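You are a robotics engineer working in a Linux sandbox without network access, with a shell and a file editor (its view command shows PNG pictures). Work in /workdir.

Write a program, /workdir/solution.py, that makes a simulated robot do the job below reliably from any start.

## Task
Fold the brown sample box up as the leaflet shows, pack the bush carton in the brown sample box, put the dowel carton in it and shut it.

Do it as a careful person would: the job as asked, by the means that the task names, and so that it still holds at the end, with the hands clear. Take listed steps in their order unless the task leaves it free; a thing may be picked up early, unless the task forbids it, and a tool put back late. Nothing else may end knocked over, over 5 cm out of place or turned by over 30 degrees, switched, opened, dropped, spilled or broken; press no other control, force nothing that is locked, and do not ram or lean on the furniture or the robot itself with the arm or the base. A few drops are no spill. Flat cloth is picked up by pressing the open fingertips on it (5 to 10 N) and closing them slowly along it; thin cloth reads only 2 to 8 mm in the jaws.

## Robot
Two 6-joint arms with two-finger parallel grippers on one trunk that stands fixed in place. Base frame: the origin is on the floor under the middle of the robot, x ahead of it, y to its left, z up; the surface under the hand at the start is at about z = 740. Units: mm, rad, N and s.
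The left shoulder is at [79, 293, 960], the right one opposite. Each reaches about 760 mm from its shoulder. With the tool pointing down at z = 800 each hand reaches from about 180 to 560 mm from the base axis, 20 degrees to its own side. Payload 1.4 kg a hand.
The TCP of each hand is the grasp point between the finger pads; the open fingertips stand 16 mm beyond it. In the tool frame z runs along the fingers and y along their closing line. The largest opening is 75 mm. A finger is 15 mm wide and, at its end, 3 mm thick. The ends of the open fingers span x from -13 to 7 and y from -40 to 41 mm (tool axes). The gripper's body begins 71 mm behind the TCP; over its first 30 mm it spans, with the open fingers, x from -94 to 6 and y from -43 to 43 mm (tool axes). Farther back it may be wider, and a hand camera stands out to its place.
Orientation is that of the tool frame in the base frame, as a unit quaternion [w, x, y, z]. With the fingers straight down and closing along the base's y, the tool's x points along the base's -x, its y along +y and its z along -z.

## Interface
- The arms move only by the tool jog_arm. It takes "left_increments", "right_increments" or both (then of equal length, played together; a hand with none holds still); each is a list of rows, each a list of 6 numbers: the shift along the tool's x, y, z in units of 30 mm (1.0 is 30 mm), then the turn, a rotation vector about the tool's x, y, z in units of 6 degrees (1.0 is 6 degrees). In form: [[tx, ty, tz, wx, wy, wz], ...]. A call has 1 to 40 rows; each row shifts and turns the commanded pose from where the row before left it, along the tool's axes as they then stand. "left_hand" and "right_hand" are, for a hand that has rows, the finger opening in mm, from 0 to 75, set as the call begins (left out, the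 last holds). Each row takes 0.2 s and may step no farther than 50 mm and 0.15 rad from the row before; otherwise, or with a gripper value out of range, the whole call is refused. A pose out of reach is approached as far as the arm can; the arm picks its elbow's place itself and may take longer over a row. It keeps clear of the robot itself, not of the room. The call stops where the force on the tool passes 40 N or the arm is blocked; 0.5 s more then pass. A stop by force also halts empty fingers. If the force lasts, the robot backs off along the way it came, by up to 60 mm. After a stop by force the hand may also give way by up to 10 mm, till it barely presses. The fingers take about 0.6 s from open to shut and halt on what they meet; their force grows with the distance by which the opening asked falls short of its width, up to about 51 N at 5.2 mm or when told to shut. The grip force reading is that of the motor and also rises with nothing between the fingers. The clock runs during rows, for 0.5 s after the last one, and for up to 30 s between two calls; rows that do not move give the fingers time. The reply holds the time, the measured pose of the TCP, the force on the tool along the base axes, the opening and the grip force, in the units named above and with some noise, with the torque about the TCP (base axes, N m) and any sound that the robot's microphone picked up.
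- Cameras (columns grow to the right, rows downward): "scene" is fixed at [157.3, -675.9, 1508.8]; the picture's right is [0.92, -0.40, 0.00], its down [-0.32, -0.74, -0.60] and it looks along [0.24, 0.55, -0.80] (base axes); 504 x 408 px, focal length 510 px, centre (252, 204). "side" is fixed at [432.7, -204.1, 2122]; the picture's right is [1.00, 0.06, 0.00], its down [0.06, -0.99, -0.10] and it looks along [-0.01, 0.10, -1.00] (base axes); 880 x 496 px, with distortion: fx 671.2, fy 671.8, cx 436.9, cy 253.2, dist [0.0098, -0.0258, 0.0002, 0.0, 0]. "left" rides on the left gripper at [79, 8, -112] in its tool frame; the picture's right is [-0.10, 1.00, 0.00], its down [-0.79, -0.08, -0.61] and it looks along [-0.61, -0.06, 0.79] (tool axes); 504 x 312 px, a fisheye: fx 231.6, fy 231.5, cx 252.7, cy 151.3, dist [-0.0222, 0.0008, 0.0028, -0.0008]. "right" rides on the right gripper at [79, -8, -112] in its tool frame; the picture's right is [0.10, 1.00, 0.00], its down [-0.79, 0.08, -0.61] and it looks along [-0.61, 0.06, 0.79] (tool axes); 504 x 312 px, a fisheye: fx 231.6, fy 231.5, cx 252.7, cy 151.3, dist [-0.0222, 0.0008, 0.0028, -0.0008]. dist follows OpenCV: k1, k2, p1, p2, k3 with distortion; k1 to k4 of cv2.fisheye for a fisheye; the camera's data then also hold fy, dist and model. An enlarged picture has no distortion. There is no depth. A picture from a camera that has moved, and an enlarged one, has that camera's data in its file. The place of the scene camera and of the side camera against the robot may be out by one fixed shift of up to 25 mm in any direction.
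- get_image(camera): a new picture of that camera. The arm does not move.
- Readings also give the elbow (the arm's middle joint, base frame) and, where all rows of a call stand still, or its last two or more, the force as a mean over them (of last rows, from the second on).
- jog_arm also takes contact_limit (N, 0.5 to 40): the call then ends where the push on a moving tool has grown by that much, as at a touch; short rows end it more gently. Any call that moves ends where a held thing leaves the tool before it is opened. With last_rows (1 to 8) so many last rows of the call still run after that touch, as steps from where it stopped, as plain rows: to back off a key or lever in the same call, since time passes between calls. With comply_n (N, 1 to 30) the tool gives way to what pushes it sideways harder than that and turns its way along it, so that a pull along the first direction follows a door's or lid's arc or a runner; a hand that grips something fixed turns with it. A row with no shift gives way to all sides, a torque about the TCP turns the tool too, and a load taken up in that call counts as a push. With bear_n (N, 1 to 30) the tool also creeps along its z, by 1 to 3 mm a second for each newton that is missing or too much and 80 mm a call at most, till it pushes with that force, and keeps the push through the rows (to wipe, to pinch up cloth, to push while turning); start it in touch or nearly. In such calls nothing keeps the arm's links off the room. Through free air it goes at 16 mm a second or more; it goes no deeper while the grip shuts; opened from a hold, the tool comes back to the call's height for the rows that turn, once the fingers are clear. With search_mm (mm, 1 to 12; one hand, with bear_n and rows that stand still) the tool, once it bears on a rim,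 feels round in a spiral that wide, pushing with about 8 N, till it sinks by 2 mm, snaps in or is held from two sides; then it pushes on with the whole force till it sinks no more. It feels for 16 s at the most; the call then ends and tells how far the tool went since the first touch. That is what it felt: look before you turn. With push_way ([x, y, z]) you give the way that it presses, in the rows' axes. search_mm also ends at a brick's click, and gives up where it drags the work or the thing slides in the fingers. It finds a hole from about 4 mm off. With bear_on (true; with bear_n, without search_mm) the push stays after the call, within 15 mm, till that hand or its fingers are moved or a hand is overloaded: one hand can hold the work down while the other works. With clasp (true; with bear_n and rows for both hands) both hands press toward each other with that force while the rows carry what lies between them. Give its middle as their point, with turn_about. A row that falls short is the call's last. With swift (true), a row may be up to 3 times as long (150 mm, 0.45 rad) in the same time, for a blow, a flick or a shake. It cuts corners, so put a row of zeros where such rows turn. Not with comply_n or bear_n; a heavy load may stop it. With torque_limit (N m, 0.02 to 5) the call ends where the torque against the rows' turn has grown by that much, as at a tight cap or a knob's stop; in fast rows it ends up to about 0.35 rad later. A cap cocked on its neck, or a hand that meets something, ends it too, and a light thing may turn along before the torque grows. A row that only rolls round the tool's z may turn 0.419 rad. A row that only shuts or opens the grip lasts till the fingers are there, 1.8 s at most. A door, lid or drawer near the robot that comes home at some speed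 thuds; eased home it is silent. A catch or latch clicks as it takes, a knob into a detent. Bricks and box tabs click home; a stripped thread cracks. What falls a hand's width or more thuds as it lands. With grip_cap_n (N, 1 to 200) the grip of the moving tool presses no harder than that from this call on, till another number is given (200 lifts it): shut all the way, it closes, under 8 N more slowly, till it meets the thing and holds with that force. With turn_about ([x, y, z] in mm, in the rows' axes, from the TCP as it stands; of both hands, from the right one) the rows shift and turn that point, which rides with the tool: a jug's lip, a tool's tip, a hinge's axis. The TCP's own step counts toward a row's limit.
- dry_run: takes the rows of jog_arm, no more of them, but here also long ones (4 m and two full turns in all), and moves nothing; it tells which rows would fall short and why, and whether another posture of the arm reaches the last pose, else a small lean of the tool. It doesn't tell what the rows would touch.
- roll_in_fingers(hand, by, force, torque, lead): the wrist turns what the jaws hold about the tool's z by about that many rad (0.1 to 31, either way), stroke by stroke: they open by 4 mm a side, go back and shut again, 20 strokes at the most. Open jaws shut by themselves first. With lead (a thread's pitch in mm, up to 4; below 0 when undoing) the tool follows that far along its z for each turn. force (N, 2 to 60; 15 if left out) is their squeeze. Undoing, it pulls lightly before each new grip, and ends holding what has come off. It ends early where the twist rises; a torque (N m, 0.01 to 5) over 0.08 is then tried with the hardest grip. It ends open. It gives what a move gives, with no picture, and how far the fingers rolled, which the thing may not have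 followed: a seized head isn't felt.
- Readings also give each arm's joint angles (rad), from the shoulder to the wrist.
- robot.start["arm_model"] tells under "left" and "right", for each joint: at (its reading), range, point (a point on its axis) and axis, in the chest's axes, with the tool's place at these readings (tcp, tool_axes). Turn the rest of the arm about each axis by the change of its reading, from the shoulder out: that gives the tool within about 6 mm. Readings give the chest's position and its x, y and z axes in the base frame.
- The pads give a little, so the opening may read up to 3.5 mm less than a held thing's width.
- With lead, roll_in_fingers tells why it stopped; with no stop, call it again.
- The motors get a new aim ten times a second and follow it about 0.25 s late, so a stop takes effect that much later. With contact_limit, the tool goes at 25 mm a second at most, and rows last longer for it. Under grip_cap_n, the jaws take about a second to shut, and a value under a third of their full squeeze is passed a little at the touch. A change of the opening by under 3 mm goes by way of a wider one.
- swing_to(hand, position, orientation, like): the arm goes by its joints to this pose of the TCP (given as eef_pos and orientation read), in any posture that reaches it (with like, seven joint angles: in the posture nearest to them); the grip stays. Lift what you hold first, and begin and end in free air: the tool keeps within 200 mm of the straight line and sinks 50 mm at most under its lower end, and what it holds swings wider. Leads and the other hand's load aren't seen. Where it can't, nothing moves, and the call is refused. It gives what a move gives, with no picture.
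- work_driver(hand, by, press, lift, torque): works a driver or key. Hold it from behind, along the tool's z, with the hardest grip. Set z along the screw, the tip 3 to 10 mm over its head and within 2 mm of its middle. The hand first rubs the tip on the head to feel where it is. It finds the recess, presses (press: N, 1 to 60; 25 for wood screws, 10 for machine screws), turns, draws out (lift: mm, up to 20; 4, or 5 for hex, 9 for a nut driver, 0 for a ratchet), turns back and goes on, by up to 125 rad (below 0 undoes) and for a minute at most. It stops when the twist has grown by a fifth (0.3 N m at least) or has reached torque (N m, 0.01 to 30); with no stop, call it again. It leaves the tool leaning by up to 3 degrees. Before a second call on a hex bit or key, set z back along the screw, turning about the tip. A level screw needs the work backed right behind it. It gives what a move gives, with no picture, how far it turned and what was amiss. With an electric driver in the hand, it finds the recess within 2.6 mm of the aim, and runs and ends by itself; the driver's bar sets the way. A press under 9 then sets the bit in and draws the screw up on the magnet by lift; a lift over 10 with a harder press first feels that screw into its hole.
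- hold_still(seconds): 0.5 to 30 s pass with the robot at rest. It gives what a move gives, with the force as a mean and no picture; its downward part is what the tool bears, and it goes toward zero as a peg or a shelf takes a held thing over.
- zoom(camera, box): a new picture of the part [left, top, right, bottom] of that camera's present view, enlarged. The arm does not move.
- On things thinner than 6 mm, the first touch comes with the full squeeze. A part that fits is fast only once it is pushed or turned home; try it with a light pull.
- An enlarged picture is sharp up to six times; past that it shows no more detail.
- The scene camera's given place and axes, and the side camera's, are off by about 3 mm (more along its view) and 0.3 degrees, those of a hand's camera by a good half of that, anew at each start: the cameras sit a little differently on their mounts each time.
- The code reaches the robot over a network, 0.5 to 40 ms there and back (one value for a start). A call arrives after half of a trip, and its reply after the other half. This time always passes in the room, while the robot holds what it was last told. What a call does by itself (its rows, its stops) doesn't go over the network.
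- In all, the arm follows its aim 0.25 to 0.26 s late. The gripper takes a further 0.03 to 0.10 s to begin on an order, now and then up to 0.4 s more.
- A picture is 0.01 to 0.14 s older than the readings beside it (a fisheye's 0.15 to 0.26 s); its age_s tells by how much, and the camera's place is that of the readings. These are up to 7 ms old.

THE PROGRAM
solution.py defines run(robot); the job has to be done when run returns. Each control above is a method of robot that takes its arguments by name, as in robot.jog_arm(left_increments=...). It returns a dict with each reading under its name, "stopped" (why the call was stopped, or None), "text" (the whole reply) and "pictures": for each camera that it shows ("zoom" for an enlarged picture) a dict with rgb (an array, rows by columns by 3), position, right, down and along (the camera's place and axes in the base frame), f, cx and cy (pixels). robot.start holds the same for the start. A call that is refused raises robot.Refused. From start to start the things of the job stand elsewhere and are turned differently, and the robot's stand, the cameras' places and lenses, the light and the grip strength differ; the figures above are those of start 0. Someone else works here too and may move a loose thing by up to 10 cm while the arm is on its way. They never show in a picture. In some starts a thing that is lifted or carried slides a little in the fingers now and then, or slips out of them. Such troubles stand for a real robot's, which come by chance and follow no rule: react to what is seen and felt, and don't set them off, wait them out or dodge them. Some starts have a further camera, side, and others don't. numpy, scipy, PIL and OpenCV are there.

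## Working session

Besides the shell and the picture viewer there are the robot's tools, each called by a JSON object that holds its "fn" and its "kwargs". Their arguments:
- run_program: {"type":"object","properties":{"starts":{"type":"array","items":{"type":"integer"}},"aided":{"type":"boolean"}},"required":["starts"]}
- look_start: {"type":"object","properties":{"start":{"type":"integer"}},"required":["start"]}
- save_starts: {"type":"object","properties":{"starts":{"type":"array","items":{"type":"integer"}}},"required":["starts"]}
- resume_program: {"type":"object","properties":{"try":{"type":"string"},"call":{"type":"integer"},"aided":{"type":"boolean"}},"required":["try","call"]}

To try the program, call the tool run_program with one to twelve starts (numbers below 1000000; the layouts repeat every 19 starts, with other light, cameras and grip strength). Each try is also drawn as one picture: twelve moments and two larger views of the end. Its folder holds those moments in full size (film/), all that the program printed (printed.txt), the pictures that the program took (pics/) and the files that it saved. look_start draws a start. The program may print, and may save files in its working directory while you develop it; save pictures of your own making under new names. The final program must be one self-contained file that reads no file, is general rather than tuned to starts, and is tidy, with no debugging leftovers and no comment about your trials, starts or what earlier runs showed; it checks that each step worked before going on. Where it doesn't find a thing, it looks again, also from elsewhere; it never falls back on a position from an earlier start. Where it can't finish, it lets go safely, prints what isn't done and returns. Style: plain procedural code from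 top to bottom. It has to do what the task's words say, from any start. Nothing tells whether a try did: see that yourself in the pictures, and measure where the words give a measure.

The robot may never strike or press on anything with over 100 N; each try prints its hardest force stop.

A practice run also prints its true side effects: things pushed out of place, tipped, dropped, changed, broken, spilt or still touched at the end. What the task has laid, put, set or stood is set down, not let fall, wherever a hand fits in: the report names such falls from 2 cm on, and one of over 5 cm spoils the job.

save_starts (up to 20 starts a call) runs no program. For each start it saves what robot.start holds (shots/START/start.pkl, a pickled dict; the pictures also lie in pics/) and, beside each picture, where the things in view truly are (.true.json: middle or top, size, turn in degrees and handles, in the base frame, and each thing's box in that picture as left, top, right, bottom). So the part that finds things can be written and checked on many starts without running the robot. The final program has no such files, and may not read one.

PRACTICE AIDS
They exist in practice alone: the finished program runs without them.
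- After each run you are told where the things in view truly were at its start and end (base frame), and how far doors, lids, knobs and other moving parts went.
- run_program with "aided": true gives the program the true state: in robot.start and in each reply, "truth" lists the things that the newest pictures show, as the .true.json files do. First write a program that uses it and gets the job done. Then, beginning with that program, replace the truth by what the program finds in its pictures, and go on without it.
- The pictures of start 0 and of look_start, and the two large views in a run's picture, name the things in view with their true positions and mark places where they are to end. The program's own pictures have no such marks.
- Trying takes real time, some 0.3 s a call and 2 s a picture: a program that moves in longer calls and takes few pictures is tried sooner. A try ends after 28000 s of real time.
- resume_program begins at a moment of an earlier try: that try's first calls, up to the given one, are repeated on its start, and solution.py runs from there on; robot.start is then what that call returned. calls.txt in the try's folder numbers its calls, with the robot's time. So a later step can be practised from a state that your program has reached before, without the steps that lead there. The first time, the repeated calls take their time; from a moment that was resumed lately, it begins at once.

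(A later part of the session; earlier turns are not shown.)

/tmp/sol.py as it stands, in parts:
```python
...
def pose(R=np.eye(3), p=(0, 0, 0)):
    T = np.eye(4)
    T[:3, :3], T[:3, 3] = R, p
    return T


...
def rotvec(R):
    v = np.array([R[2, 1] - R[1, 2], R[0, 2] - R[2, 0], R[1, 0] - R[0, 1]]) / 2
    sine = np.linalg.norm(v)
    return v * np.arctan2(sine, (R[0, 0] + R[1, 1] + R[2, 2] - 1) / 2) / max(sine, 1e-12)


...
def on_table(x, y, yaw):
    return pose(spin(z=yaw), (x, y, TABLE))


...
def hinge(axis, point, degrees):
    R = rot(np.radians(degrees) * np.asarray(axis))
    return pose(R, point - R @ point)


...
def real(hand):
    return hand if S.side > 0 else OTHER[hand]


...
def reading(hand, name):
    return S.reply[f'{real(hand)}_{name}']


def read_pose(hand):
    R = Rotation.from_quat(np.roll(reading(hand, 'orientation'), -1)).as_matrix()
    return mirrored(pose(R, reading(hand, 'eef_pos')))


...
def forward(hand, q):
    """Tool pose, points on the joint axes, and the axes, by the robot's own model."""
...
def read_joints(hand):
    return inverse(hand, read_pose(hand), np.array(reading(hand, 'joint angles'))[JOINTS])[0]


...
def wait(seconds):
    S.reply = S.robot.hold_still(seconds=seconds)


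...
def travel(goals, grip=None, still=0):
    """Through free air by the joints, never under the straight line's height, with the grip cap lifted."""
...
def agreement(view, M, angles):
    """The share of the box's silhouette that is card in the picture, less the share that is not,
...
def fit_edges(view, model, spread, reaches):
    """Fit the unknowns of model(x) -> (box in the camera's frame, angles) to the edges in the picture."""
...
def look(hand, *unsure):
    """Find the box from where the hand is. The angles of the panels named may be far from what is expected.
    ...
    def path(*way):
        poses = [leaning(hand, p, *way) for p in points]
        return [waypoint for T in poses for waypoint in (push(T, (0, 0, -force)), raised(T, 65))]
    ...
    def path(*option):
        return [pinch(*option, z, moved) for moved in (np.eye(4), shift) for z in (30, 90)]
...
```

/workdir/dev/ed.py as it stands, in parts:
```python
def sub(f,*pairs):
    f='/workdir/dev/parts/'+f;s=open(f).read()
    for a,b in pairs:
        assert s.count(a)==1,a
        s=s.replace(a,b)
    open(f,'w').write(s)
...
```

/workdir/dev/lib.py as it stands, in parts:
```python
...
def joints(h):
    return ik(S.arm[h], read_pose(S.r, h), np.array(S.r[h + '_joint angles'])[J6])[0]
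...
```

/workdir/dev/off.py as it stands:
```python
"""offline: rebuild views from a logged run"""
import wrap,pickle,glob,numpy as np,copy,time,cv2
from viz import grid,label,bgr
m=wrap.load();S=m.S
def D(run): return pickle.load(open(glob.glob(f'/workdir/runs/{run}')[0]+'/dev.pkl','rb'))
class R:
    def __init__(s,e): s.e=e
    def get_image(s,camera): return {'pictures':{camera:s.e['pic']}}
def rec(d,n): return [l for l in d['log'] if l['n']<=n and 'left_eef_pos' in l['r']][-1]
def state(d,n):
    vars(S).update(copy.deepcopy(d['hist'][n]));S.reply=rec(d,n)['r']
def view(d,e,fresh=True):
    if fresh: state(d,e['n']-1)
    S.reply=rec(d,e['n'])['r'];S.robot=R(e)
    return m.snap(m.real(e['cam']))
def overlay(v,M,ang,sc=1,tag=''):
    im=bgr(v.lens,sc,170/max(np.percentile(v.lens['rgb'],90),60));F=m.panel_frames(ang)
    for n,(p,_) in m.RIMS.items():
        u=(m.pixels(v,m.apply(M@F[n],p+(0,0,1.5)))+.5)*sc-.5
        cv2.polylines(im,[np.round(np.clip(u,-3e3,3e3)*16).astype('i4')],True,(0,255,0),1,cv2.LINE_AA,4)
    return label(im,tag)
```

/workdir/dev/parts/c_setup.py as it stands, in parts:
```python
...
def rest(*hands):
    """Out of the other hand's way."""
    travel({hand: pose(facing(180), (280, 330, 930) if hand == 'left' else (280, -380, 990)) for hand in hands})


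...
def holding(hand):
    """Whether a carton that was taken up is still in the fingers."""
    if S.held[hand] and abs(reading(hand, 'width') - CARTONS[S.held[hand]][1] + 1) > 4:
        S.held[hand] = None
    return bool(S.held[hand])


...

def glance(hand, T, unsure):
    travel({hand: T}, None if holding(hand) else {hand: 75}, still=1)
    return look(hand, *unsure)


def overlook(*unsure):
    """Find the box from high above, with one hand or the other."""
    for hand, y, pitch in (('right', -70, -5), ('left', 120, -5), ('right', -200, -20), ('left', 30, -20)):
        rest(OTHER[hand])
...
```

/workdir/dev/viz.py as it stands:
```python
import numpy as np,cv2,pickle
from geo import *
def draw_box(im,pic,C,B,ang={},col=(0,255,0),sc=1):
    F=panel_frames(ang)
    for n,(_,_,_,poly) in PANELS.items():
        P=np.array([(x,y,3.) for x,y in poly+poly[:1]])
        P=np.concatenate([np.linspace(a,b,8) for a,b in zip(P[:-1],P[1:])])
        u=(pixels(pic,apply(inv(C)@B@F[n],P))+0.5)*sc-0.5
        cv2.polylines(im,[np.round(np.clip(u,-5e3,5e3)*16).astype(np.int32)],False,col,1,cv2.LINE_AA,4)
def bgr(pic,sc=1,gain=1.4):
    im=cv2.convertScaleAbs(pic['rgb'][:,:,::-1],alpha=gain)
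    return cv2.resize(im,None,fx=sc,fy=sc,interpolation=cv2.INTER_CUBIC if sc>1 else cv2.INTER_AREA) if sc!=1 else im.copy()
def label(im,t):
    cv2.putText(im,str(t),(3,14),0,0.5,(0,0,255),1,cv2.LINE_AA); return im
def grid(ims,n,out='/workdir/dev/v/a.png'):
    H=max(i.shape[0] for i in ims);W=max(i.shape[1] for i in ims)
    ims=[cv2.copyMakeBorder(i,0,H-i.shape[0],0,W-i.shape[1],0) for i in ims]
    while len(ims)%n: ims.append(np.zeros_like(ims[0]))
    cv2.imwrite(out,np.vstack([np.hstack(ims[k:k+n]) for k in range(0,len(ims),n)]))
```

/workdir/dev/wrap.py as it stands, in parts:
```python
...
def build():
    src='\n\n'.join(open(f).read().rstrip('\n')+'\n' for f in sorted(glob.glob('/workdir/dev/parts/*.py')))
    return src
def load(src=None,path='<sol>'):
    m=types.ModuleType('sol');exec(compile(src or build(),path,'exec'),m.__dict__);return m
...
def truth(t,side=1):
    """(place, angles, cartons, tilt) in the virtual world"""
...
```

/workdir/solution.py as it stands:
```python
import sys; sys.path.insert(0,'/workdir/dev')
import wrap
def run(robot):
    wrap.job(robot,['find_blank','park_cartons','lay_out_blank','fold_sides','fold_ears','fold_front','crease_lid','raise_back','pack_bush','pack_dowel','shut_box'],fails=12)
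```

```bash
cd /workdir/dev; cat > /tmp/l4.py <<'E'
import sys
sys.path.insert(0,'/workdir/dev')
from off import *
d=D(sys.argv[1]);h=sys.argv[4]
for l in d['log']:
    if int(sys.argv[2])<=l['n']<=int(sys.argv[3]) and l['name']!='get_image':
        state(d,l['n'])
        print(l['n'],l['stack'][-4:-2],l['args'].get(m.real(h)+'_increments'),l['r']['time_s'],'plan',S.joints[h].round(2),'read',m.read_joints(h).round(2),'cmd',S.command[h][:3,3].round(),'rd',m.read_pose(h)[:3,3].round(),np.round(m.reading(h,'force')),np.round(m.reading(h,'wrist_torque'),1))
print(S.arm[h].low,S.arm[h].high)
E
python3 /tmp/l4.py 088_start74 155 174 right;python3 /tmp/l4.py 088_start74 300 311 right
```

```text
155 ['rest', 'travel'] None 237.7 plan [ 0.73  0.65  1.49  0.89  1.6  -0.87] read [ 0.74  0.65  1.49  0.9   1.61 -0.86] cmd [394. -52. 848.] rd [392. -53. 847.] [ 1.  2. -0.] [-0.  0. -0.]
156 ['carry', 'travel'] 4 239.0 plan [ 0.66  0.86  1.13  1.13  1.54 -0.96] read [ 0.66  0.85  1.14  1.13  1.54 -0.96] cmd [434. -50. 846.] rd [434. -50. 850.] [-5. -3. -1.] [ 0. -0. -0.]
157 ['attempt', 'carry'] 4 240.3 plan [ 0.66  0.93  1.24  0.94  1.54 -0.96] read [ 0.66  0.93  1.24  0.95  1.54 -0.96] cmd [434. -50. 786.] rd [435. -50. 789.] [0. 1. 1.] [-0.  0. -0.]
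158 ['bring_to', 'attempt'] 1 244.0 plan [ 0.66  0.93  1.24  0.94  1.54 -0.96] read [ 0.66  0.94  1.23  0.95  1.54 -0.96] cmd [434. -50. 786.] rd [434. -51. 786.] [-2. -0. -1.] [-0. -0. -0.]
159 ['attempt', 'carry'] 7 245.9 plan [ 0.6   1.19  0.75  1.18  1.54 -0.91] read [ 0.61  1.17  0.78  1.17  1.54 -0.92] cmd [484. -45. 785.] rd [479. -44. 786.] [-10.  -6.  -0.] [ 0. -0.  0.]
160 ['bring_to', 'attempt'] 1 247.0 plan [ 0.6   1.19  0.75  1.18  1.54 -0.91] read [ 0.6   1.19  0.74  1.18  1.53 -0.91] cmd [484. -45. 785.] rd [484. -43. 786.] [-0.  2.  1.] [-0.  0. -0.]
161 ['attempt', 'carry'] 3 248.2 plan [ 0.6   1.19  0.5   1.42  1.54 -0.91] read [ 0.6   1.18  0.51  1.24  1.53 -0.91] cmd [485. -44. 845.] rd [521. -19. 851.] [-12.  -8.  -3.] [ 0.6 -0.8  0. ]
162 ['rest', 'travel'] None 249.0 plan [ 0.6   1.19  0.5   1.42  1.54 -0.91] read [ 0.6   1.18  0.54  1.21  1.53 -0.91] cmd [485. -44. 845.] rd [521. -18. 843.] [-11.  -8.  -5.] [ 0.6 -0.9  0. ]
163 ['glance', 'travel'] 9 251.3 plan [0.73 0.38 1.46 1.1  1.6  0.03] read [0.73 0.39 1.44 1.14 1.6  0.02] cmd [340. -53. 953.] rd [338. -55. 954.] [2. 2. 1.] [-0.   0.1 -0. ]
165 ['attempt', 'glance'] None 252.4 plan [0.73 0.38 1.46 1.1  1.6  0.03] read [0.73 0.39 1.44 1.13 1.6  0.02] cmd [340. -53. 953.] rd [341. -52. 955.] [4. 4. 3.] [-0.  0. -0.]
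167 ['rest', 'travel'] None 253.4 plan [0.73 0.38 1.46 1.1  1.6  0.03] read [0.73 0.39 1.44 1.13 1.6  0.02] cmd [340. -53. 953.] rd [341. -52. 955.] [4. 3. 2.] [-0.   0.1  0. ]
168 ['carry', 'travel'] 8 255.5 plan [ 0.61  0.87  1.11  1.13  1.54 -0.9 ] read [ 0.61  0.87  1.11  1.13  1.54 -0.91] cmd [445. -64. 846.] rd [447. -65. 848.] [-7. -4. -1.] [ 0.  -0.1 -0. ]
169 ['attempt', 'carry'] 4 256.9 plan [ 0.61  0.94  1.22  0.95  1.54 -0.9 ] read [ 0.61  0.93  1.23  0.95  1.54 -0.9 ] cmd [444. -65. 785.] rd [446. -66. 790.] [1. 2. 1.] [-0.  0. -0.]
170 ['bring_to', 'attempt'] 1 260.4 plan [ 0.61  0.94  1.22  0.95  1.54 -0.9 ] read [ 0.61  0.94  1.22  0.95  1.54 -0.91] cmd [444. -65. 785.] rd [446. -66. 787.] [4. 3. 0.] [-0.   0.  -0.1]
171 ['bring_to', 'attempt'] 1 261.1 plan [ 0.61  0.94  1.22  0.95  1.54 -0.9 ] read [ 0.61  0.94  1.22  0.96  1.53 -0.91] cmd [444. -65. 785.] rd [445. -66. 787.] [ 1.  1. -1.] [-0.  0.  0.]
172 ['attempt', 'carry'] 3 262.2 plan [ 0.61  0.87  1.11  1.13  1.54 -0.9 ] read [ 0.61  0.89  1.1   1.14  1.54 -0.91] cmd [445. -64. 845.] rd [445. -65. 841.] [-6. -5. -2.] [ 0. -0.  0.]
173 ['rest', 'travel'] None 262.9 plan [ 0.61  0.87  1.11  1.13  1.54 -0.9 ] read [ 0.61  0.89  1.1   1.14  1.54 -0.91] cmd [445. -64. 845.] rd [446. -66. 842.] [-0.  0. -2.] [-0.  -0.1  0. ]
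174 ['glance', 'travel'] 9 265.2 plan [0.82 0.27 1.61 1.07 1.6  0.03] read [0.81 0.28 1.61 1.08 1.6  0.03] cmd [299. -51. 953.] rd [298. -53. 952.] [2. 1. 1.] [-0.  0. -0.]
[-2.58309 -1.53589  0.03491 -1.53589  0.03491 -2.05949] [3.01942 2.05949 3.05433 1.53589 3.10669 2.05949]
300 ['glance', 'travel'] 4 444.1 plan [ 0.91  0.74  1.41  1.11  1.74 -0.55] read [ 0.91  0.74  1.41  1.11  1.73 -0.56] cmd [328. -38. 844.] rd [329. -38. 843.] [-4. -5. -1.] [0.1 0.  0. ]
302 ['rest', 'travel'] None 445.0 plan [ 0.91  0.74  1.41  1.11  1.74 -0.55] read [ 0.91  0.74  1.41  1.11  1.73 -0.56] cmd [328. -38. 844.] rd [329. -38. 843.] [-1. -2. -0.] [ 0. -0.  0.]
303 ['carry', 'travel'] 7 446.9 plan [ 0.5   1.11  0.65  1.26  1.29 -0.95] read [ 0.5   1.09  0.65  1.24  1.3  -0.95] cmd [507. -45. 848.] rd [511. -43. 854.] [-4. -2. -1.] [ 0.  -0.1 -0. ]
304 ['attempt', 'carry'] 4 448.3 plan [ 0.5   1.13  0.85  1.04  1.29 -0.95] read [ 0.5   1.14  0.85  1.06  1.29 -0.95] cmd [505. -46. 787.] rd [499. -50. 779.] [8. 4. 1.] [-0.1  0.   0. ]
305 ['bring_to', 'attempt'] 1 451.8 plan [ 0.5   1.13  0.85  1.04  1.29 -0.95] read [ 0.5   1.13  0.84  1.05  1.3  -0.95] cmd [505. -46. 787.] rd [504. -47. 787.] [-4. -1.  0.] [0. 0. 0.]
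306 ['bring_to', 'attempt'] 1 452.5 plan [ 0.5   1.13  0.85  1.04  1.29 -0.95] read [ 0.5   1.13  0.84  1.05  1.3  -0.95] cmd [505. -46. 787.] rd [505. -47. 787.] [-2. -1.  1.] [0. 0. 0.]
307 ['attempt', 'carry'] 3 453.6 plan [ 0.5   1.11  0.65  1.26  1.29 -0.95] read [ 0.5   1.09  0.66  1.25  1.3  -0.95] cmd [506. -46. 847.] rd [506. -46. 851.] [-11.  -5.  -2.] [ 0.  -0.1  0. ]
308 ['rest', 'travel'] None 454.3 plan [ 0.5   1.11  0.65  1.26  1.29 -0.95] read [ 0.5   1.1   0.65  1.26  1.29 -0.95] cmd [506. -46. 847.] rd [508. -45. 852.] [-6. -3.  0.] [ 0.  -0.1  0. ]
309 ['glance', 'travel'] 10 456.9 plan [0.7  0.44 1.38 1.13 1.6  0.02] read [0.69 0.45 1.35 1.13 1.6  0.02] cmd [360. -53. 953.] rd [366. -51. 955.] [-2. -1.  0.] [ 0.  -0.1 -0.1]
311 ['slide', 'travel'] 12 460.1 plan [ 0.3   0.12  2.43  0.23  1.65 -1.15] read [ 0.3   0.11  2.43  0.25  1.65 -1.16] cmd [ 368. -260.  826.] rd [ 366. -262.  827.] [1. 1. 1.] [-0.   0.1 -0. ]
[-2.58309 -1.53589  0.03491 -1.53589  0.03491 -2.05949] [3.01942 2.05949 3.05433 1.53589 3.10669 2.05949]
```

```bash
cd /workdir/dev; cat > /tmp/l5.py <<'E'
import sys,glob,pickle
sys.path.insert(0,'/workdir/dev')
from off import *
from multiprocessing import Pool
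def one(f):
    d=pickle.load(open(f,'rb'));out=[]
    for l in d['log']:
        if l['name']!='jog_arm' or l['n'] not in d['hist']: continue
        H=d['hist'][l['n']]
        if 'arm' not in H: continue
        vars(S).update(H);S.reply=l['r']
        for h in m.HANDS:
            if m.real(h)+'_increments' in l['args'] and not l['r']['stopped'] and not np.any(S.goal[h][1]) and not np.any(S.bias[h]):
                q=np.array(m.reading(h,'joint angles'))[m.JOINTS]
                out.append((f[14:25],l['n'],[s for s in l['stack'] if s not in('move','play','wait','attempt')][-2:],h,S.joints[h],q,np.array(m.reading(h,'force')),np.array(m.reading(h,'wrist_torque'))))
    return out
with Pool(4) as p: R=[x for o in p.map(one,sorted(glob.glob('/workdir/runs/08[78]_*/dev.pkl'))) for x in o]
pickle.dump(R,open('/tmp/l5.pkl','wb'))
print(len(R))
for r in R:
    if abs(r[4]-r[5]).max()>0.09: print(*r[:4],r[4].round(2),(r[5]-r[4]).round(2),r[6].round(),r[7].round(1))
E
python3 /tmp/l5.py | cut -c1-200 | head -70
```

```text
7600
087_start55 232 ['bring_to', 'carry'] right [ 0.46  1.16  0.55  1.32  1.28 -0.96] [ 0.   -0.01  0.02 -0.1   0.   -0.  ] [-8. -4. -4.] [ 0.3 -0.5 -0. ]
087_start55 275 ['fold_ear', 'travel'] right [ 0.33  1.12  0.7   1.48  1.32 -0.86] [ 0.   -0.02  0.02 -0.2   0.01 -0.  ] [-15.  -3.  -3.] [ 0.3 -1.   0.1]
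087_start68 591 ['raise_back', 'retreat'] left [0.53 0.6  1.55 0.82 1.24 0.49] [ 0.03  0.07  0.03 -0.    0.09  0.01] [ 2. -3.  0.] [-0.  -0.1  0.1]
087_start68 593 ['glance', 'travel'] left [0.39 0.51 1.61 0.91 1.28 0.34] [0.03 0.06 0.02 0.   0.11 0.02] [ 2. -1.  0.] [0. 0. 0.]
087_start68 604 ['glance', 'travel'] left [0.37 0.48 1.66 0.89 1.28 0.33] [0.03 0.06 0.02 0.   0.11 0.02] [ 3. -1. -1.] [-0.  0.  0.]
087_start68 615 ['glance', 'travel'] left [0.36 0.45 1.7  0.88 1.28 0.33] [ 0.03  0.04  0.04 -0.01  0.1   0.02] [ 2. -0.  0.] [-0. -0.  0.]
087_start68 626 ['glance', 'travel'] left [0.35 0.43 1.73 0.87 1.28 0.32] [ 0.03  0.05  0.03 -0.01  0.1   0.02] [ 1.  0. -1.] [0. 0. 0.]
087_start68 648 ['raise_back', 'retreat'] left [0.53 0.57 1.59 0.8  1.25 0.5 ] [0.03 0.08 0.02 0.   0.09 0.01] [ 3. -3. -1.] [-0.  0.  0.]
087_start68 650 ['glance', 'travel'] left [0.38 0.48 1.66 0.89 1.28 0.35] [ 0.03  0.05  0.04 -0.    0.11  0.02] [ 3. -1.  0.] [-0.  0.  0.]
087_start68 659 ['raise_back', 'retreat'] left [0.52 0.54 1.64 0.78 1.25 0.5 ] [ 0.03  0.08  0.02 -0.    0.1   0.01] [ 2. -1. -0.] [-0.1  0.   0. ]
087_start68 661 ['glance', 'travel'] left [0.37 0.45 1.7  0.88 1.28 0.34] [ 0.03  0.06  0.02 -0.    0.11  0.02] [ 2. -1. -0.] [ 0. -0. -0.]
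088_start73 364 ['roll_front', 'cage_front'] left [0.36 0.83 1.7  0.82 0.66 0.06] [-0.02 -0.01 -0.    0.05  0.09 -0.01] [-2.  7.  4.] [ 0.4 -0.4  0.1]
088_start74 161 ['bring_to', 'carry'] right [ 0.6   1.19  0.5   1.42  1.54 -0.91] [-0.   -0.02  0.01 -0.18 -0.   -0.  ] [-12.  -8.  -3.] [ 0.6 -0.8  0. ]
088_start74 207 ['raise_panel', 'retreat'] right [ 0.75  1.01  1.    1.7   1.31 -0.9 ] [ 0.    0.    0.02 -0.32  0.   -0.02] [ 5.  4. -2.] [ 0.5 -0.4 -0. ]
088_start74 236 ['raise_panel', 'retreat'] right [ 0.74  1.02  0.95  1.69  1.31 -0.93] [ 0.    0.01  0.   -0.32  0.   -0.01] [ 6.  5. -3.] [ 0.5 -0.5  0. ]
088_start74 243 ['glance', 'travel'] right [0.74 0.37 1.48 1.1  1.6  0.03] [-0.01  0.09 -0.21  0.27 -0.01 -0.01] [3. 2. 1.] [0. 0. 0.]
```

```bash
cd /workdir/dev; cat > /tmp/l6.py <<'E'
import sys,glob,pickle
sys.path.insert(0,'/workdir/dev')
from off import *
from multiprocessing import Pool
def one(f):
    d=pickle.load(open(f,'rb'));out=[];L={l['n']:l for l in d['log']}
    for e in d['pics']:
        if 'look' not in e['stack'] or e['n']<d['marks'].get('fold_sides',1e9) or e['n']>d['marks'].get('raise_back',1e9): continue
        n=e['n']
        if L[n-1]['name']!='jog_arm': continue
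        prev=rec(d,n-2)['r'][e['cam']+'_joint angles'][3];now=rec(d,n)['r'][e['cam']+'_joint angles'][3]
        if min(prev,now)>0.95 and n%9: continue
        v=view(d,e);p,a,_,tilt=wrap.truth(rec(d,n)['r'].get('truth'),S.side)
        if p is None or tilt>2: continue
        ang={**S.angles,**a};B=m.on_table(*p);C=m.eye(v);_,pts,axes=m.forward(v.hand,v.joints)
        C1=max((m.hinge(axes[2],pts[2],t)@C for t in range(-12,13,2)),key=lambda C1:m.agreement(v,m.inv(C1)@B,ang))
        model=lambda x:(m.inv(C1@m.pose(m.rot(x[3:]),x[:3]))@B,ang)
        x,cov,cnt=m.fit_edges(v,model,np.array([25,25,25,.07,.07,.07]),(16,10,6,3,3))
        C2=C1@m.pose(m.rot(x[3:]),x[:3]);w=m.rotvec(C2[:3,:3]@C[:3,:3].T)
        out.append((f[14:25],n,prev,now,np.degrees(axes[2]@w),e['stack'][-6:-3]))
    return out
with Pool(4) as p: R=[x for o in p.map(one,sorted(glob.glob('/workdir/runs/08[78]_*/dev.pkl'))) for x in o]
A=np.array([r[2:5] for r in R])
for lo,hi in ((0,.55),(.55,.65),(.65,.75),(.75,.85),(.85,.95),(.95,1.2),(1.2,3)):
    k=(A[:,0]>=lo)&(A[:,0]<hi)
    if k.any(): print(lo,hi,k.sum(),np.percentile(A[k,2],(0,10,50,90,100)).round(1))
for r in R:
    if abs(r[4])>1.8: print(*r[:4],round(r[4],1),r[5])
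E
python3 /tmp/l6.py
```

```text
0 0.55 1 [-10.3 -10.3 -10.3 -10.3 -10.3]
0.55 0.65 6 [-10.4  -7.5   0.1   0.3   0.3]
0.65 0.75 5 [-5.7 -3.4  0.3  0.5  0.7]
0.75 0.85 4 [0.1 0.2 0.5 0.6 0.6]
0.85 0.95 22 [-0.1  0.1  0.4  0.8  1.2]
0.95 1.2 32 [-0.5 -0.2  0.1  0.7  0.8]
1.2 3 111 [-2.  -0.3  0.4  0.8  3.2]
087_start55 168 0.654 1.346 -5.7 ['raise_panel', 'bring_to', 'attempt']
087_start55 235 0.571 1.34 -10.4 ['fold_ears', 'bring_to', 'attempt']
088_start74 164 0.532 1.44 -10.3 ['attempt', 'overlook', 'attempt']
088_start74 310 0.648 1.351 -4.5 ['attempt', 'overlook', 'attempt']
088_start77 594 2.042 2.035 3.2 ['inspect', 'find_box', 'attempt']
088_start79 351 1.752 1.531 -2.0 ['look_along', 'find_box', 'attempt']
```

```bash
cd /workdir/dev; cat ed.py; python3 - <<'E'
from ed import *
sub('c_setup.py','''def glance(hand, T, unsure):
    travel({hand: T}, None if holding(hand) else {hand: 75}, still=1)
    return look(hand, *unsure)
''','''def glance(hand, T, unsure):
    """Look at the box from this pose. An arm that was stretched out first needs time to come to rest."""
    stretched = read_joints(hand)[2] < 0.8
    travel({hand: T}, None if holding(hand) else {hand: 75}, still=1)
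    if stretched:
        wait(6)
    return look(hand, *unsure)
''')
E
grep -n "stretched" parts/*.py; cd /workdir; grep -h "nwing\|fwing" runs/088_start7[35]/notes.txt | cut -c1-100
```

```text
def sub(f,*pairs):
    f='/workdir/dev/parts/'+f;s=open(f).read()
    for a,b in pairs:
        assert s.count(a)==1,a
        s=s.replace(a,b)
    open(f,'w').write(s)
def cut(f,a,b):
    s=open('/workdir/dev/parts/'+f).read();return s[s.index(a):s.index(b)]
416 t791 look r  [369 -20 177]  d[ 0.3 -3.6 -0.8] fwing 1/0 
429 t808 look r  [365 -21 176]  d[-1.8 -6.  -0.2] fwing 2/0 
442 t822 look r  [361 -17 174]  d[-2.7 -5.3  0.1] fwing -1/0 
457 t843 look r  [363 -18 174]  d[-0.5 -5.4 -0.3] fwing 9/8 
474 t867 look r  [364 -20 174]  d[-0.3 -6.1 -0.4] fwing 26/26 
491 t892 look r  [365 -20 174]  d[-0.3 -6.2 -0.6] fwing 37/40 
501 t922 look r  [369 -27 175]  d[ 0.3 -5.1 -0.1] fwing 90/89 
514 t948 look r  [393 -21 178]  d[-0.7 -1.1  0. ] nwing -3/0 
529 t967 look r  [394 -20 178]  d[-0.6 -0.6  0. ] nwing 7/12 
546 t991 look r  [392 -20 178]  d[-1.3 -0.7  0. ] nwing 28/30 
564 t1015 look r  [392 -20 178]  d[-0.5 -1.6  0.3] nwing 39/40 
574 t1048 look r  [388 -18 178]  d[-0.8 -2.6  0.1] nwing 80/79 
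592 t1076 look r  [389 -19 178]  d[-0.  -4.3 -0.3] nwing 91/90 
360 t643 look r  [371 -29 176]  d[-3.2  1.1 -0.4] fwing -1/0 
377 t667 look r  [373 -31 175]  d[-0.3 -1.4 -0.8] fwing 17/21 
397 t695 look r  [374 -29 175]  d[-1.8 -0.5 -0.5] fwing 30/33 
407 t726 look r  [374 -32 175]  d[ 1.5  1.6 -0.6] fwing 88/87 
420 t751 look r  [394 -25 177]  d[ 1.2  1.6 -0.5] nwing -4/0 
432 t767 look r  [393 -22 178]  d[-0.4  4.  -0.1] nwing -2/1 
448 t789 look r  [393 -21 178]  d[-0.   4.1 -0.1] nwing 17/21 
464 t812 look r  [393 -22 178]  d[-0.6  3.9  0.3] nwing 35/37 
474 t834 look r  [417 -25 180]  d[ 0.6  0.9 -0.1] nbear 93/89 nwing 48/48 
487 t853 look r  [401 -24 178]  d[1.4 2.7 0. ] nbear 93/89 nwing 47/48 
497 t883 look r  [409 -27 178]  d[-1.   2.4  0.2] nbear 93/89 nwing 79/78 
515 t911 look r  [411 -29 178]  d[ 0.6  0.8 -0.3] nbear 93/89 nwing 92/91 Traceback (most recent call last):
  File "<stdin>", line 2, in <module>
  File "/workdir/dev/ed.py", line 3, in sub
    for a,b in pairs:
        ^^^
ValueError: too many values to unpack (expected 2)
```

```bash
cd /workdir/dev; python3 - <<'E'
from ed import *
sub('c_setup.py',('''def glance(hand, T, unsure):
    travel({hand: T}, None if holding(hand) else {hand: 75}, still=1)
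    return look(hand, *unsure)
''','''def glance(hand, T, unsure):
    """Look at the box from this pose. An arm that was stretched out first needs time to come to rest."""
    stretched = read_joints(hand)[2] < 0.8
    travel({hand: T}, None if holding(hand) else {hand: 75}, still=1)
    if stretched:
        wait(6)
    return look(hand, *unsure)
'''))
E
grep -n "stretched" parts/*.py; ls v | head -50; ls ../start0/pics ../pics | head -30
```

```text
parts/c_setup.py:292:    """Look at the box from this pose. An arm that was stretched out first needs time to come to rest."""
parts/c_setup.py:293:    stretched = read_joints(hand)[2] < 0.8
parts/c_setup.py:295:    if stretched:
a.png
all_scene.png
all_side.png
b.png
l1.png
ortho.png
../pics:

../start0/pics:
000_left.json
000_left.png
000_right.json
000_right.png
000_scene.json
000_scene.png
000_side.json
000_side.png
```

```bash
cd /workdir/dev; python3 mock3.py 0 2>&1 | tail -5 | cut -c1-200; python3 -c "import wrap;open('/workdir/solution.py','w').write(wrap.build())"; cd ..; wc solution.py; awk 'length>120' solution.py | wc -l; python3 -m pyflakes solution.py 2>&1 | head; grep -n "open(\|import " solution.py; cp solution.py dev/keep/solution_089.py
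```

```text
Traceback (most recent call last):
  File "/workdir/dev/mock3.py", line 5, in <module>
    i=int(sys.argv[1]);steps=sys.argv[2].split(',');os.chdir('/tmp')
                             ~~~~~~~~^^^
IndexError: list index out of range
 1686  9863 74932 solution.py
0
python3.13: No module named pyflakes
8:import re
9:from itertools import accumulate, product
10:from types import SimpleNamespace
12:import cv2
13:import numpy as np
14:from scipy.optimize import least_squares
15:from scipy.spatial.transform import Rotation
```

{"fn": "run_program", "kwargs": {"starts": [83,84,85,86,87,88,89,90,91,92,93,94]}}

```text
start 83: the program ran to its end; ended at 1244 s after 735 calls; force stops 1, the hardest at 40 N; side effects: none; picture: runs/089_start83/film.png
truly, at the start (base frame, mm): brown sample box middle [374.0, -312.0, 741.0], turned -167.0 degrees; bush carton middle [687.0, 46.0, 748.0], turned 159.0 degrees; brown sample box inside top [375.0, -314.0, 743.0], turned -167.0 degrees; dowel carton middle [431.0, 226.0, 748.0], turned 137.0 degrees; brown sample box front wall middle [351.0, -211.0, 741.0], turned to -0.0 degrees (shut 90.0, open 0.0); brown sample box wall top middle [344.0, -181.0, 741.0], turned to -0.0 degrees (shut 90.0, open 0.0); brown sample box inner wall middle [337.0, -151.0, 741.0], turned to -0.0 degrees (shut 90.0, open 0.0); brown sample box right front ear middle [235.0, -239.0, 741.0], turned to -0.0 degrees (shut 90.0, open 0.0); brown sample box left front ear middle [467.0, -185.0, 741.0], turned to -0.0 degrees (shut 90.0, open 0.0); brown sample box right side middle [258.0, -339.0, 741.0], turned to -0.0 degrees (shut 90.0, open 0.0); brown sample box left side middle [491.0, -285.0, 741.0],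 turned to -0.0 degrees (shut 90.0, open 0.0); brown sample box back wall middle [398.0, -414.0, 741.0], turned to -0.0 degrees (shut 90.0, open 0.0); brown sample box right back ear middle [282.0, -439.0, 741.0], turned to 0.0 degrees (shut 90.0, open 0.0); brown sample box left back ear middle [514.0, -385.0, 741.0], turned to 0.0 degrees (shut 90.0, open 0.0); box leaflet middle [666.0, -266.0, 873.0], turned -85.0 degrees; brown sample box lid middle [420.0, -510.0, 741.0], turned to 0.0 degrees (shut 90.0, open 0.0)
truly, at the end (base frame, mm): brown sample box middle [374.0, -13.0, 741.0], turned 177.0 degrees; bush carton middle [409.0, -15.0, 751.0], turned 87.0 degrees; brown sample box inside top [374.0, -15.0, 743.0], turned 177.0 degrees; dowel carton middle [338.0, -11.0, 751.0], turned 87.0 degrees; brown sample box wall top middle [378.0, 60.0, 797.0], turned to 78.8 degrees (shut 90.0, open 0.0); brown sample box front wall middle [379.0, 64.0, 769.0], turned to 89.6 degrees (shut 90.0, open 0.0); brown sample box inner wall middle [378.0, 57.0, 771.0], turned to 100.3 degrees (shut 90.0, open 0.0); brown sample box lid flap middle [378.0, 53.0, 768.0], turned to 86.8 degrees (shut 90.0, open 0.0); brown sample box left front ear middle [441.0, 57.0, 769.0], turned to 89.6 degrees (shut 90.0, open 0.0); brown sample box right back ear middle [308.0, -83.0, 769.0], turned to 89.6 degrees (shut 90.0, open 0.0); brown sample box back wall middle [370.0, -90.0, 769.0], turned to 89.1 degrees (shut 90.0, open 0.0); brown sample box right side middle [283.0, -8.0, 769.0], turned to 89.6 degrees (shut 90.0, open 0.0); brown sample box right lid wing middle [288.0, -12.0, 772.0], turned to 90.9 degrees (shut 90.0, open 0.0); brown sample box lid middle [374.0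, -19.0, 794.0], turned to 93.3 degrees (shut 90.0, open 0.0); brown sample box left back ear middle [433.0, -90.0, 769.0], turned to 89.6 degrees (shut 90.0, open 0.0); brown sample box left lid wing middle [462.0, -21.0, 772.0], turned to 88.1 degrees (shut 90.0, open 0.0)
truly, parts that move: brown sample box front wall turns from 90 (shut) to 0 (open) degrees: -0 at the start, -0.7 to 92.7 on the way, 89.6 at the end; brown sample box wall top turns from 90 (shut) to 0 (open) degrees: -0 at the start, -0.8 to 79.5 on the way, 78.8 at the end; brown sample box inner wall turns from 90 (shut) to 0 (open) degrees: -0 at the start, -0 to 122.7 on the way, 100.3 at the end; brown sample box right front ear turns from 90 (shut) to 0 (open) degrees: -0 at the start, -3.5 to 136.4 on the way, 89.6 at the end; brown sample box left front ear turns from 90 (shut) to 0 (open) degrees: -0 at the start, -13 to 138.4 on the way, 89.6 at the end; brown sample box right side turns from 90 (shut) to 0 (open) degrees: -0 at the start, -0 to 136.3 on the way, 89.6 at the end; brown sample box left side turns from 90 (shut) to 0 (open) degrees: -0 at the start, -0 to 142.4 on the way, 89.6 at the end; brown sample box back wall turns from 90 (shut) to 0 (open) degrees: -0 at the start, -1.5 to 90.4 on the way, 89.1 at the end
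bend: stopped in row 10 (right hand): the force on the tool passed its limit at 40 N (the readings are from after the stop); the commanded pose is now the measured one
glance: the right hand cannot reach its goal
could not draw back: the right hand cannot reach its goal
glance: the right hand cannot reach its goal
The box is folded, packed and shut.

start 84: the program ran to its end; ended at 1143 s after 661 calls; force stops 1, the hardest at 40 N; side effects: none; picture: runs/089_start84/film.png
truly, at the start (base frame, mm): brown sample box middle [356.0, -63.0, 741.0], turned -163.0 degrees; bush carton middle [461.0, 337.0, 748.0], turned 80.0 degrees; brown sample box inside top [356.0, -65.0, 743.0], turned -163.0 degrees; dowel carton middle [468.0, 195.0, 748.0], turned -1.0 degrees; brown sample box right side middle [242.0, -98.0, 741.0], turned to -0.0 degrees (shut 90.0, open 0.0); brown sample box right front ear middle [212.0, 1.0, 741.0], turned to -0.0 degrees (shut 90.0, open 0.0); brown sample box front wall middle [326.0, 36.0, 741.0], turned to -0.0 degrees (shut 90.0, open 0.0); brown sample box wall top middle [317.0, 66.0, 741.0], turned to -0.0 degrees (shut 90.0, open 0.0); brown sample box inner wall middle [308.0, 95.0, 741.0], turned to -0.0 degrees (shut 90.0, open 0.0); brown sample box right back ear middle [271.0, -196.0, 741.0], turned to 0.0 degrees (shut 90.0, open 0.0); brown sample box back wall middle [386.0, -163.0, 741.0], turned to -0.0 degrees (shut 90.0, open 0.0); brown sample box left side middle [470.0, -29.0, 741.0], turned to -0.0 degrees (shut 90.0, open 0.0); brown sample box left front ear middle [440.0, 69.0, 741.0], turned to -0.0 degrees (shut 90.0, open 0.0); brown sample box left back ear middle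 [499.0, -128.0, 741.0], turned to 0.0 degrees (shut 90.0, open 0.0); brown sample box right lid wing middle [311.0, -292.0, 741.0], turned to 0.0 degrees (shut 90.0, open 0.0); brown sample box lid middle [414.0, -258.0, 741.0], turned to 0.0 degrees (shut 90.0, open 0.0)
truly, at the end (base frame, mm): brown sample box middle [378.0, -9.0, 741.0], turned 177.0 degrees; bush carton middle [410.0, -9.0, 751.0], turned -93.0 degrees; brown sample box inside top [377.0, -10.0, 743.0], turned 177.0 degrees; dowel carton middle [340.0, -3.0, 751.0], turned -93.0 degrees; brown sample box right front ear middle [319.0, 67.0, 769.0], turned to 89.6 degrees (shut 90.0, open 0.0); brown sample box wall top middle [381.0, 65.0, 797.0], turned to 80.7 degrees (shut 90.0, open 0.0); brown sample box front wall middle [381.0, 68.0, 769.0], turned to 89.6 degrees (shut 90.0, open 0.0); brown sample box inner wall middle [381.0, 61.0, 770.0], turned to 98.4 degrees (shut 90.0, open 0.0); brown sample box lid flap middle [380.0, 56.0, 770.0], turned to 86.3 degrees (shut 90.0, open 0.0); brown sample box left front ear middle [443.0, 62.0, 769.0], turned to 89.6 degrees (shut 90.0, open 0.0); brown sample box right side middle [286.0, -5.0, 769.0], turned to 89.5 degrees (shut 90.0, open 0.0); brown sample box right back ear middle [312.0, -79.0, 769.0], turned to 89.5 degrees (shut 90.0, open 0.0); brown sample box right lid wing middle [291.0, -9.0, 774.0], turned to 90.3 degrees (shut 90.0, open 0.0); brown sample box back wall middle [374.0, -86.0, 769.0], turned to 87.8 degrees (shut 90.0, open 0.0); brown sample box lid middle [377.0, -16.0, 795.0], turned to 93.6 degrees (shut 90.0, open 0.0); brown sample box left back ear middle [437.0, -85.0, 769.0], turned to 89.5 degrees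 (shut 90.0, open 0.0)
truly, parts that move: brown sample box right side turns from 90 (shut) to 0 (open) degrees: -0 at the start, -0 to 139.9 on the way, 89.5 at the end; brown sample box right front ear turns from 90 (shut) to 0 (open) degrees: -0 at the start, -7.5 to 136.5 on the way, 89.6 at the end; brown sample box front wall turns from 90 (shut) to 0 (open) degrees: -0 at the start, -0.9 to 90.7 on the way, 89.6 at the end; brown sample box wall top turns from 90 (shut) to 0 (open) degrees: -0 at the start, -0.3 to 81.4 on the way, 80.7 at the end; brown sample box inner wall turns from 90 (shut) to 0 (open) degrees: -0 at the start, -0.1 to 124 on the way, 98.4 at the end; brown sample box right back ear turns from 90 (shut) to 0 (open) degrees: 0 at the start, -7.7 to 150.6 on the way, 89.5 at the end; brown sample box back wall turns from 90 (shut) to 0 (open) degrees: -0 at the start, -1.1 to 90.4 on the way, 87.8 at the end; brown sample box left side turns from 90 (shut) to 0 (open) degrees: -0 at the start, -0 to 142.2 on the way, 89.5 at the end
lift: stopped in row 2 (right hand): the force on the tool passed its limit at 40 N (the readings are from after the stop); the commanded pose is now the measured one
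The box is folded, packed and shut.

start 85: the program ran to its end; ended at 1239 s after 721 calls; force stops 0; side effects: none; picture: runs/089_start85/film.png
truly, at the start (base frame, mm): brown sample box middle [319.0, -74.0, 741.0], turned 158.0 degrees; bush carton middle [435.0, 225.0, 748.0], turned -29.0 degrees; brown sample box inside top [318.0, -76.0, 743.0], turned 158.0 degrees; dowel carton middle [587.0, 306.0, 748.0], turned -99.0 degrees; brown sample box back wall middle [280.0, -171.0, 741.0], turned to -0.0 degrees (shut 90.0, open 0.0); brown sample box front wall middle [358.0, 22.0, 741.0], turned to -0.0 degrees (shut 90.0, open 0.0); brown sample box left side middle [429.0, -119.0, 741.0], turned to -0.0 degrees (shut 90.0, open 0.0); brown sample box right side middle [209.0, -30.0, 741.0], turned to -0.0 degrees (shut 90.0, open 0.0); brown sample box wall top middle [370.0, 51.0, 741.0], turned to -0.0 degrees (shut 90.0, open 0.0); brown sample box left back ear middle [391.0, -214.0, 741.0], turned to 0.0 degrees (shut 90.0, open 0.0); brown sample box left front ear middle [468.0, -24.0, 741.0], turned to -0.0 degrees (shut 90.0, open 0.0); brown sample box right back ear middle [170.0, -125.0, 741.0], turned to 0.0 degrees (shut 90.0, open 0.0); brown sample box right front ear middle [247.0, 65.0, 741.0], turned to -0.0 degrees (shut 90.0, open 0.0); brown sample box inner wall middle [381.0, 79.0, 741.0], turned to -0.0 degrees (shut 90.0, open 0.0); brown sample box lid middle [242.0, -263.0, 741.0], turned to -0.0 degrees (shut 90.0, open 0.0); brown sample box left lid wing middle [341.0, -307.0, 741.0], turned to 0.0 degrees (shut 90.0, open 0.0)
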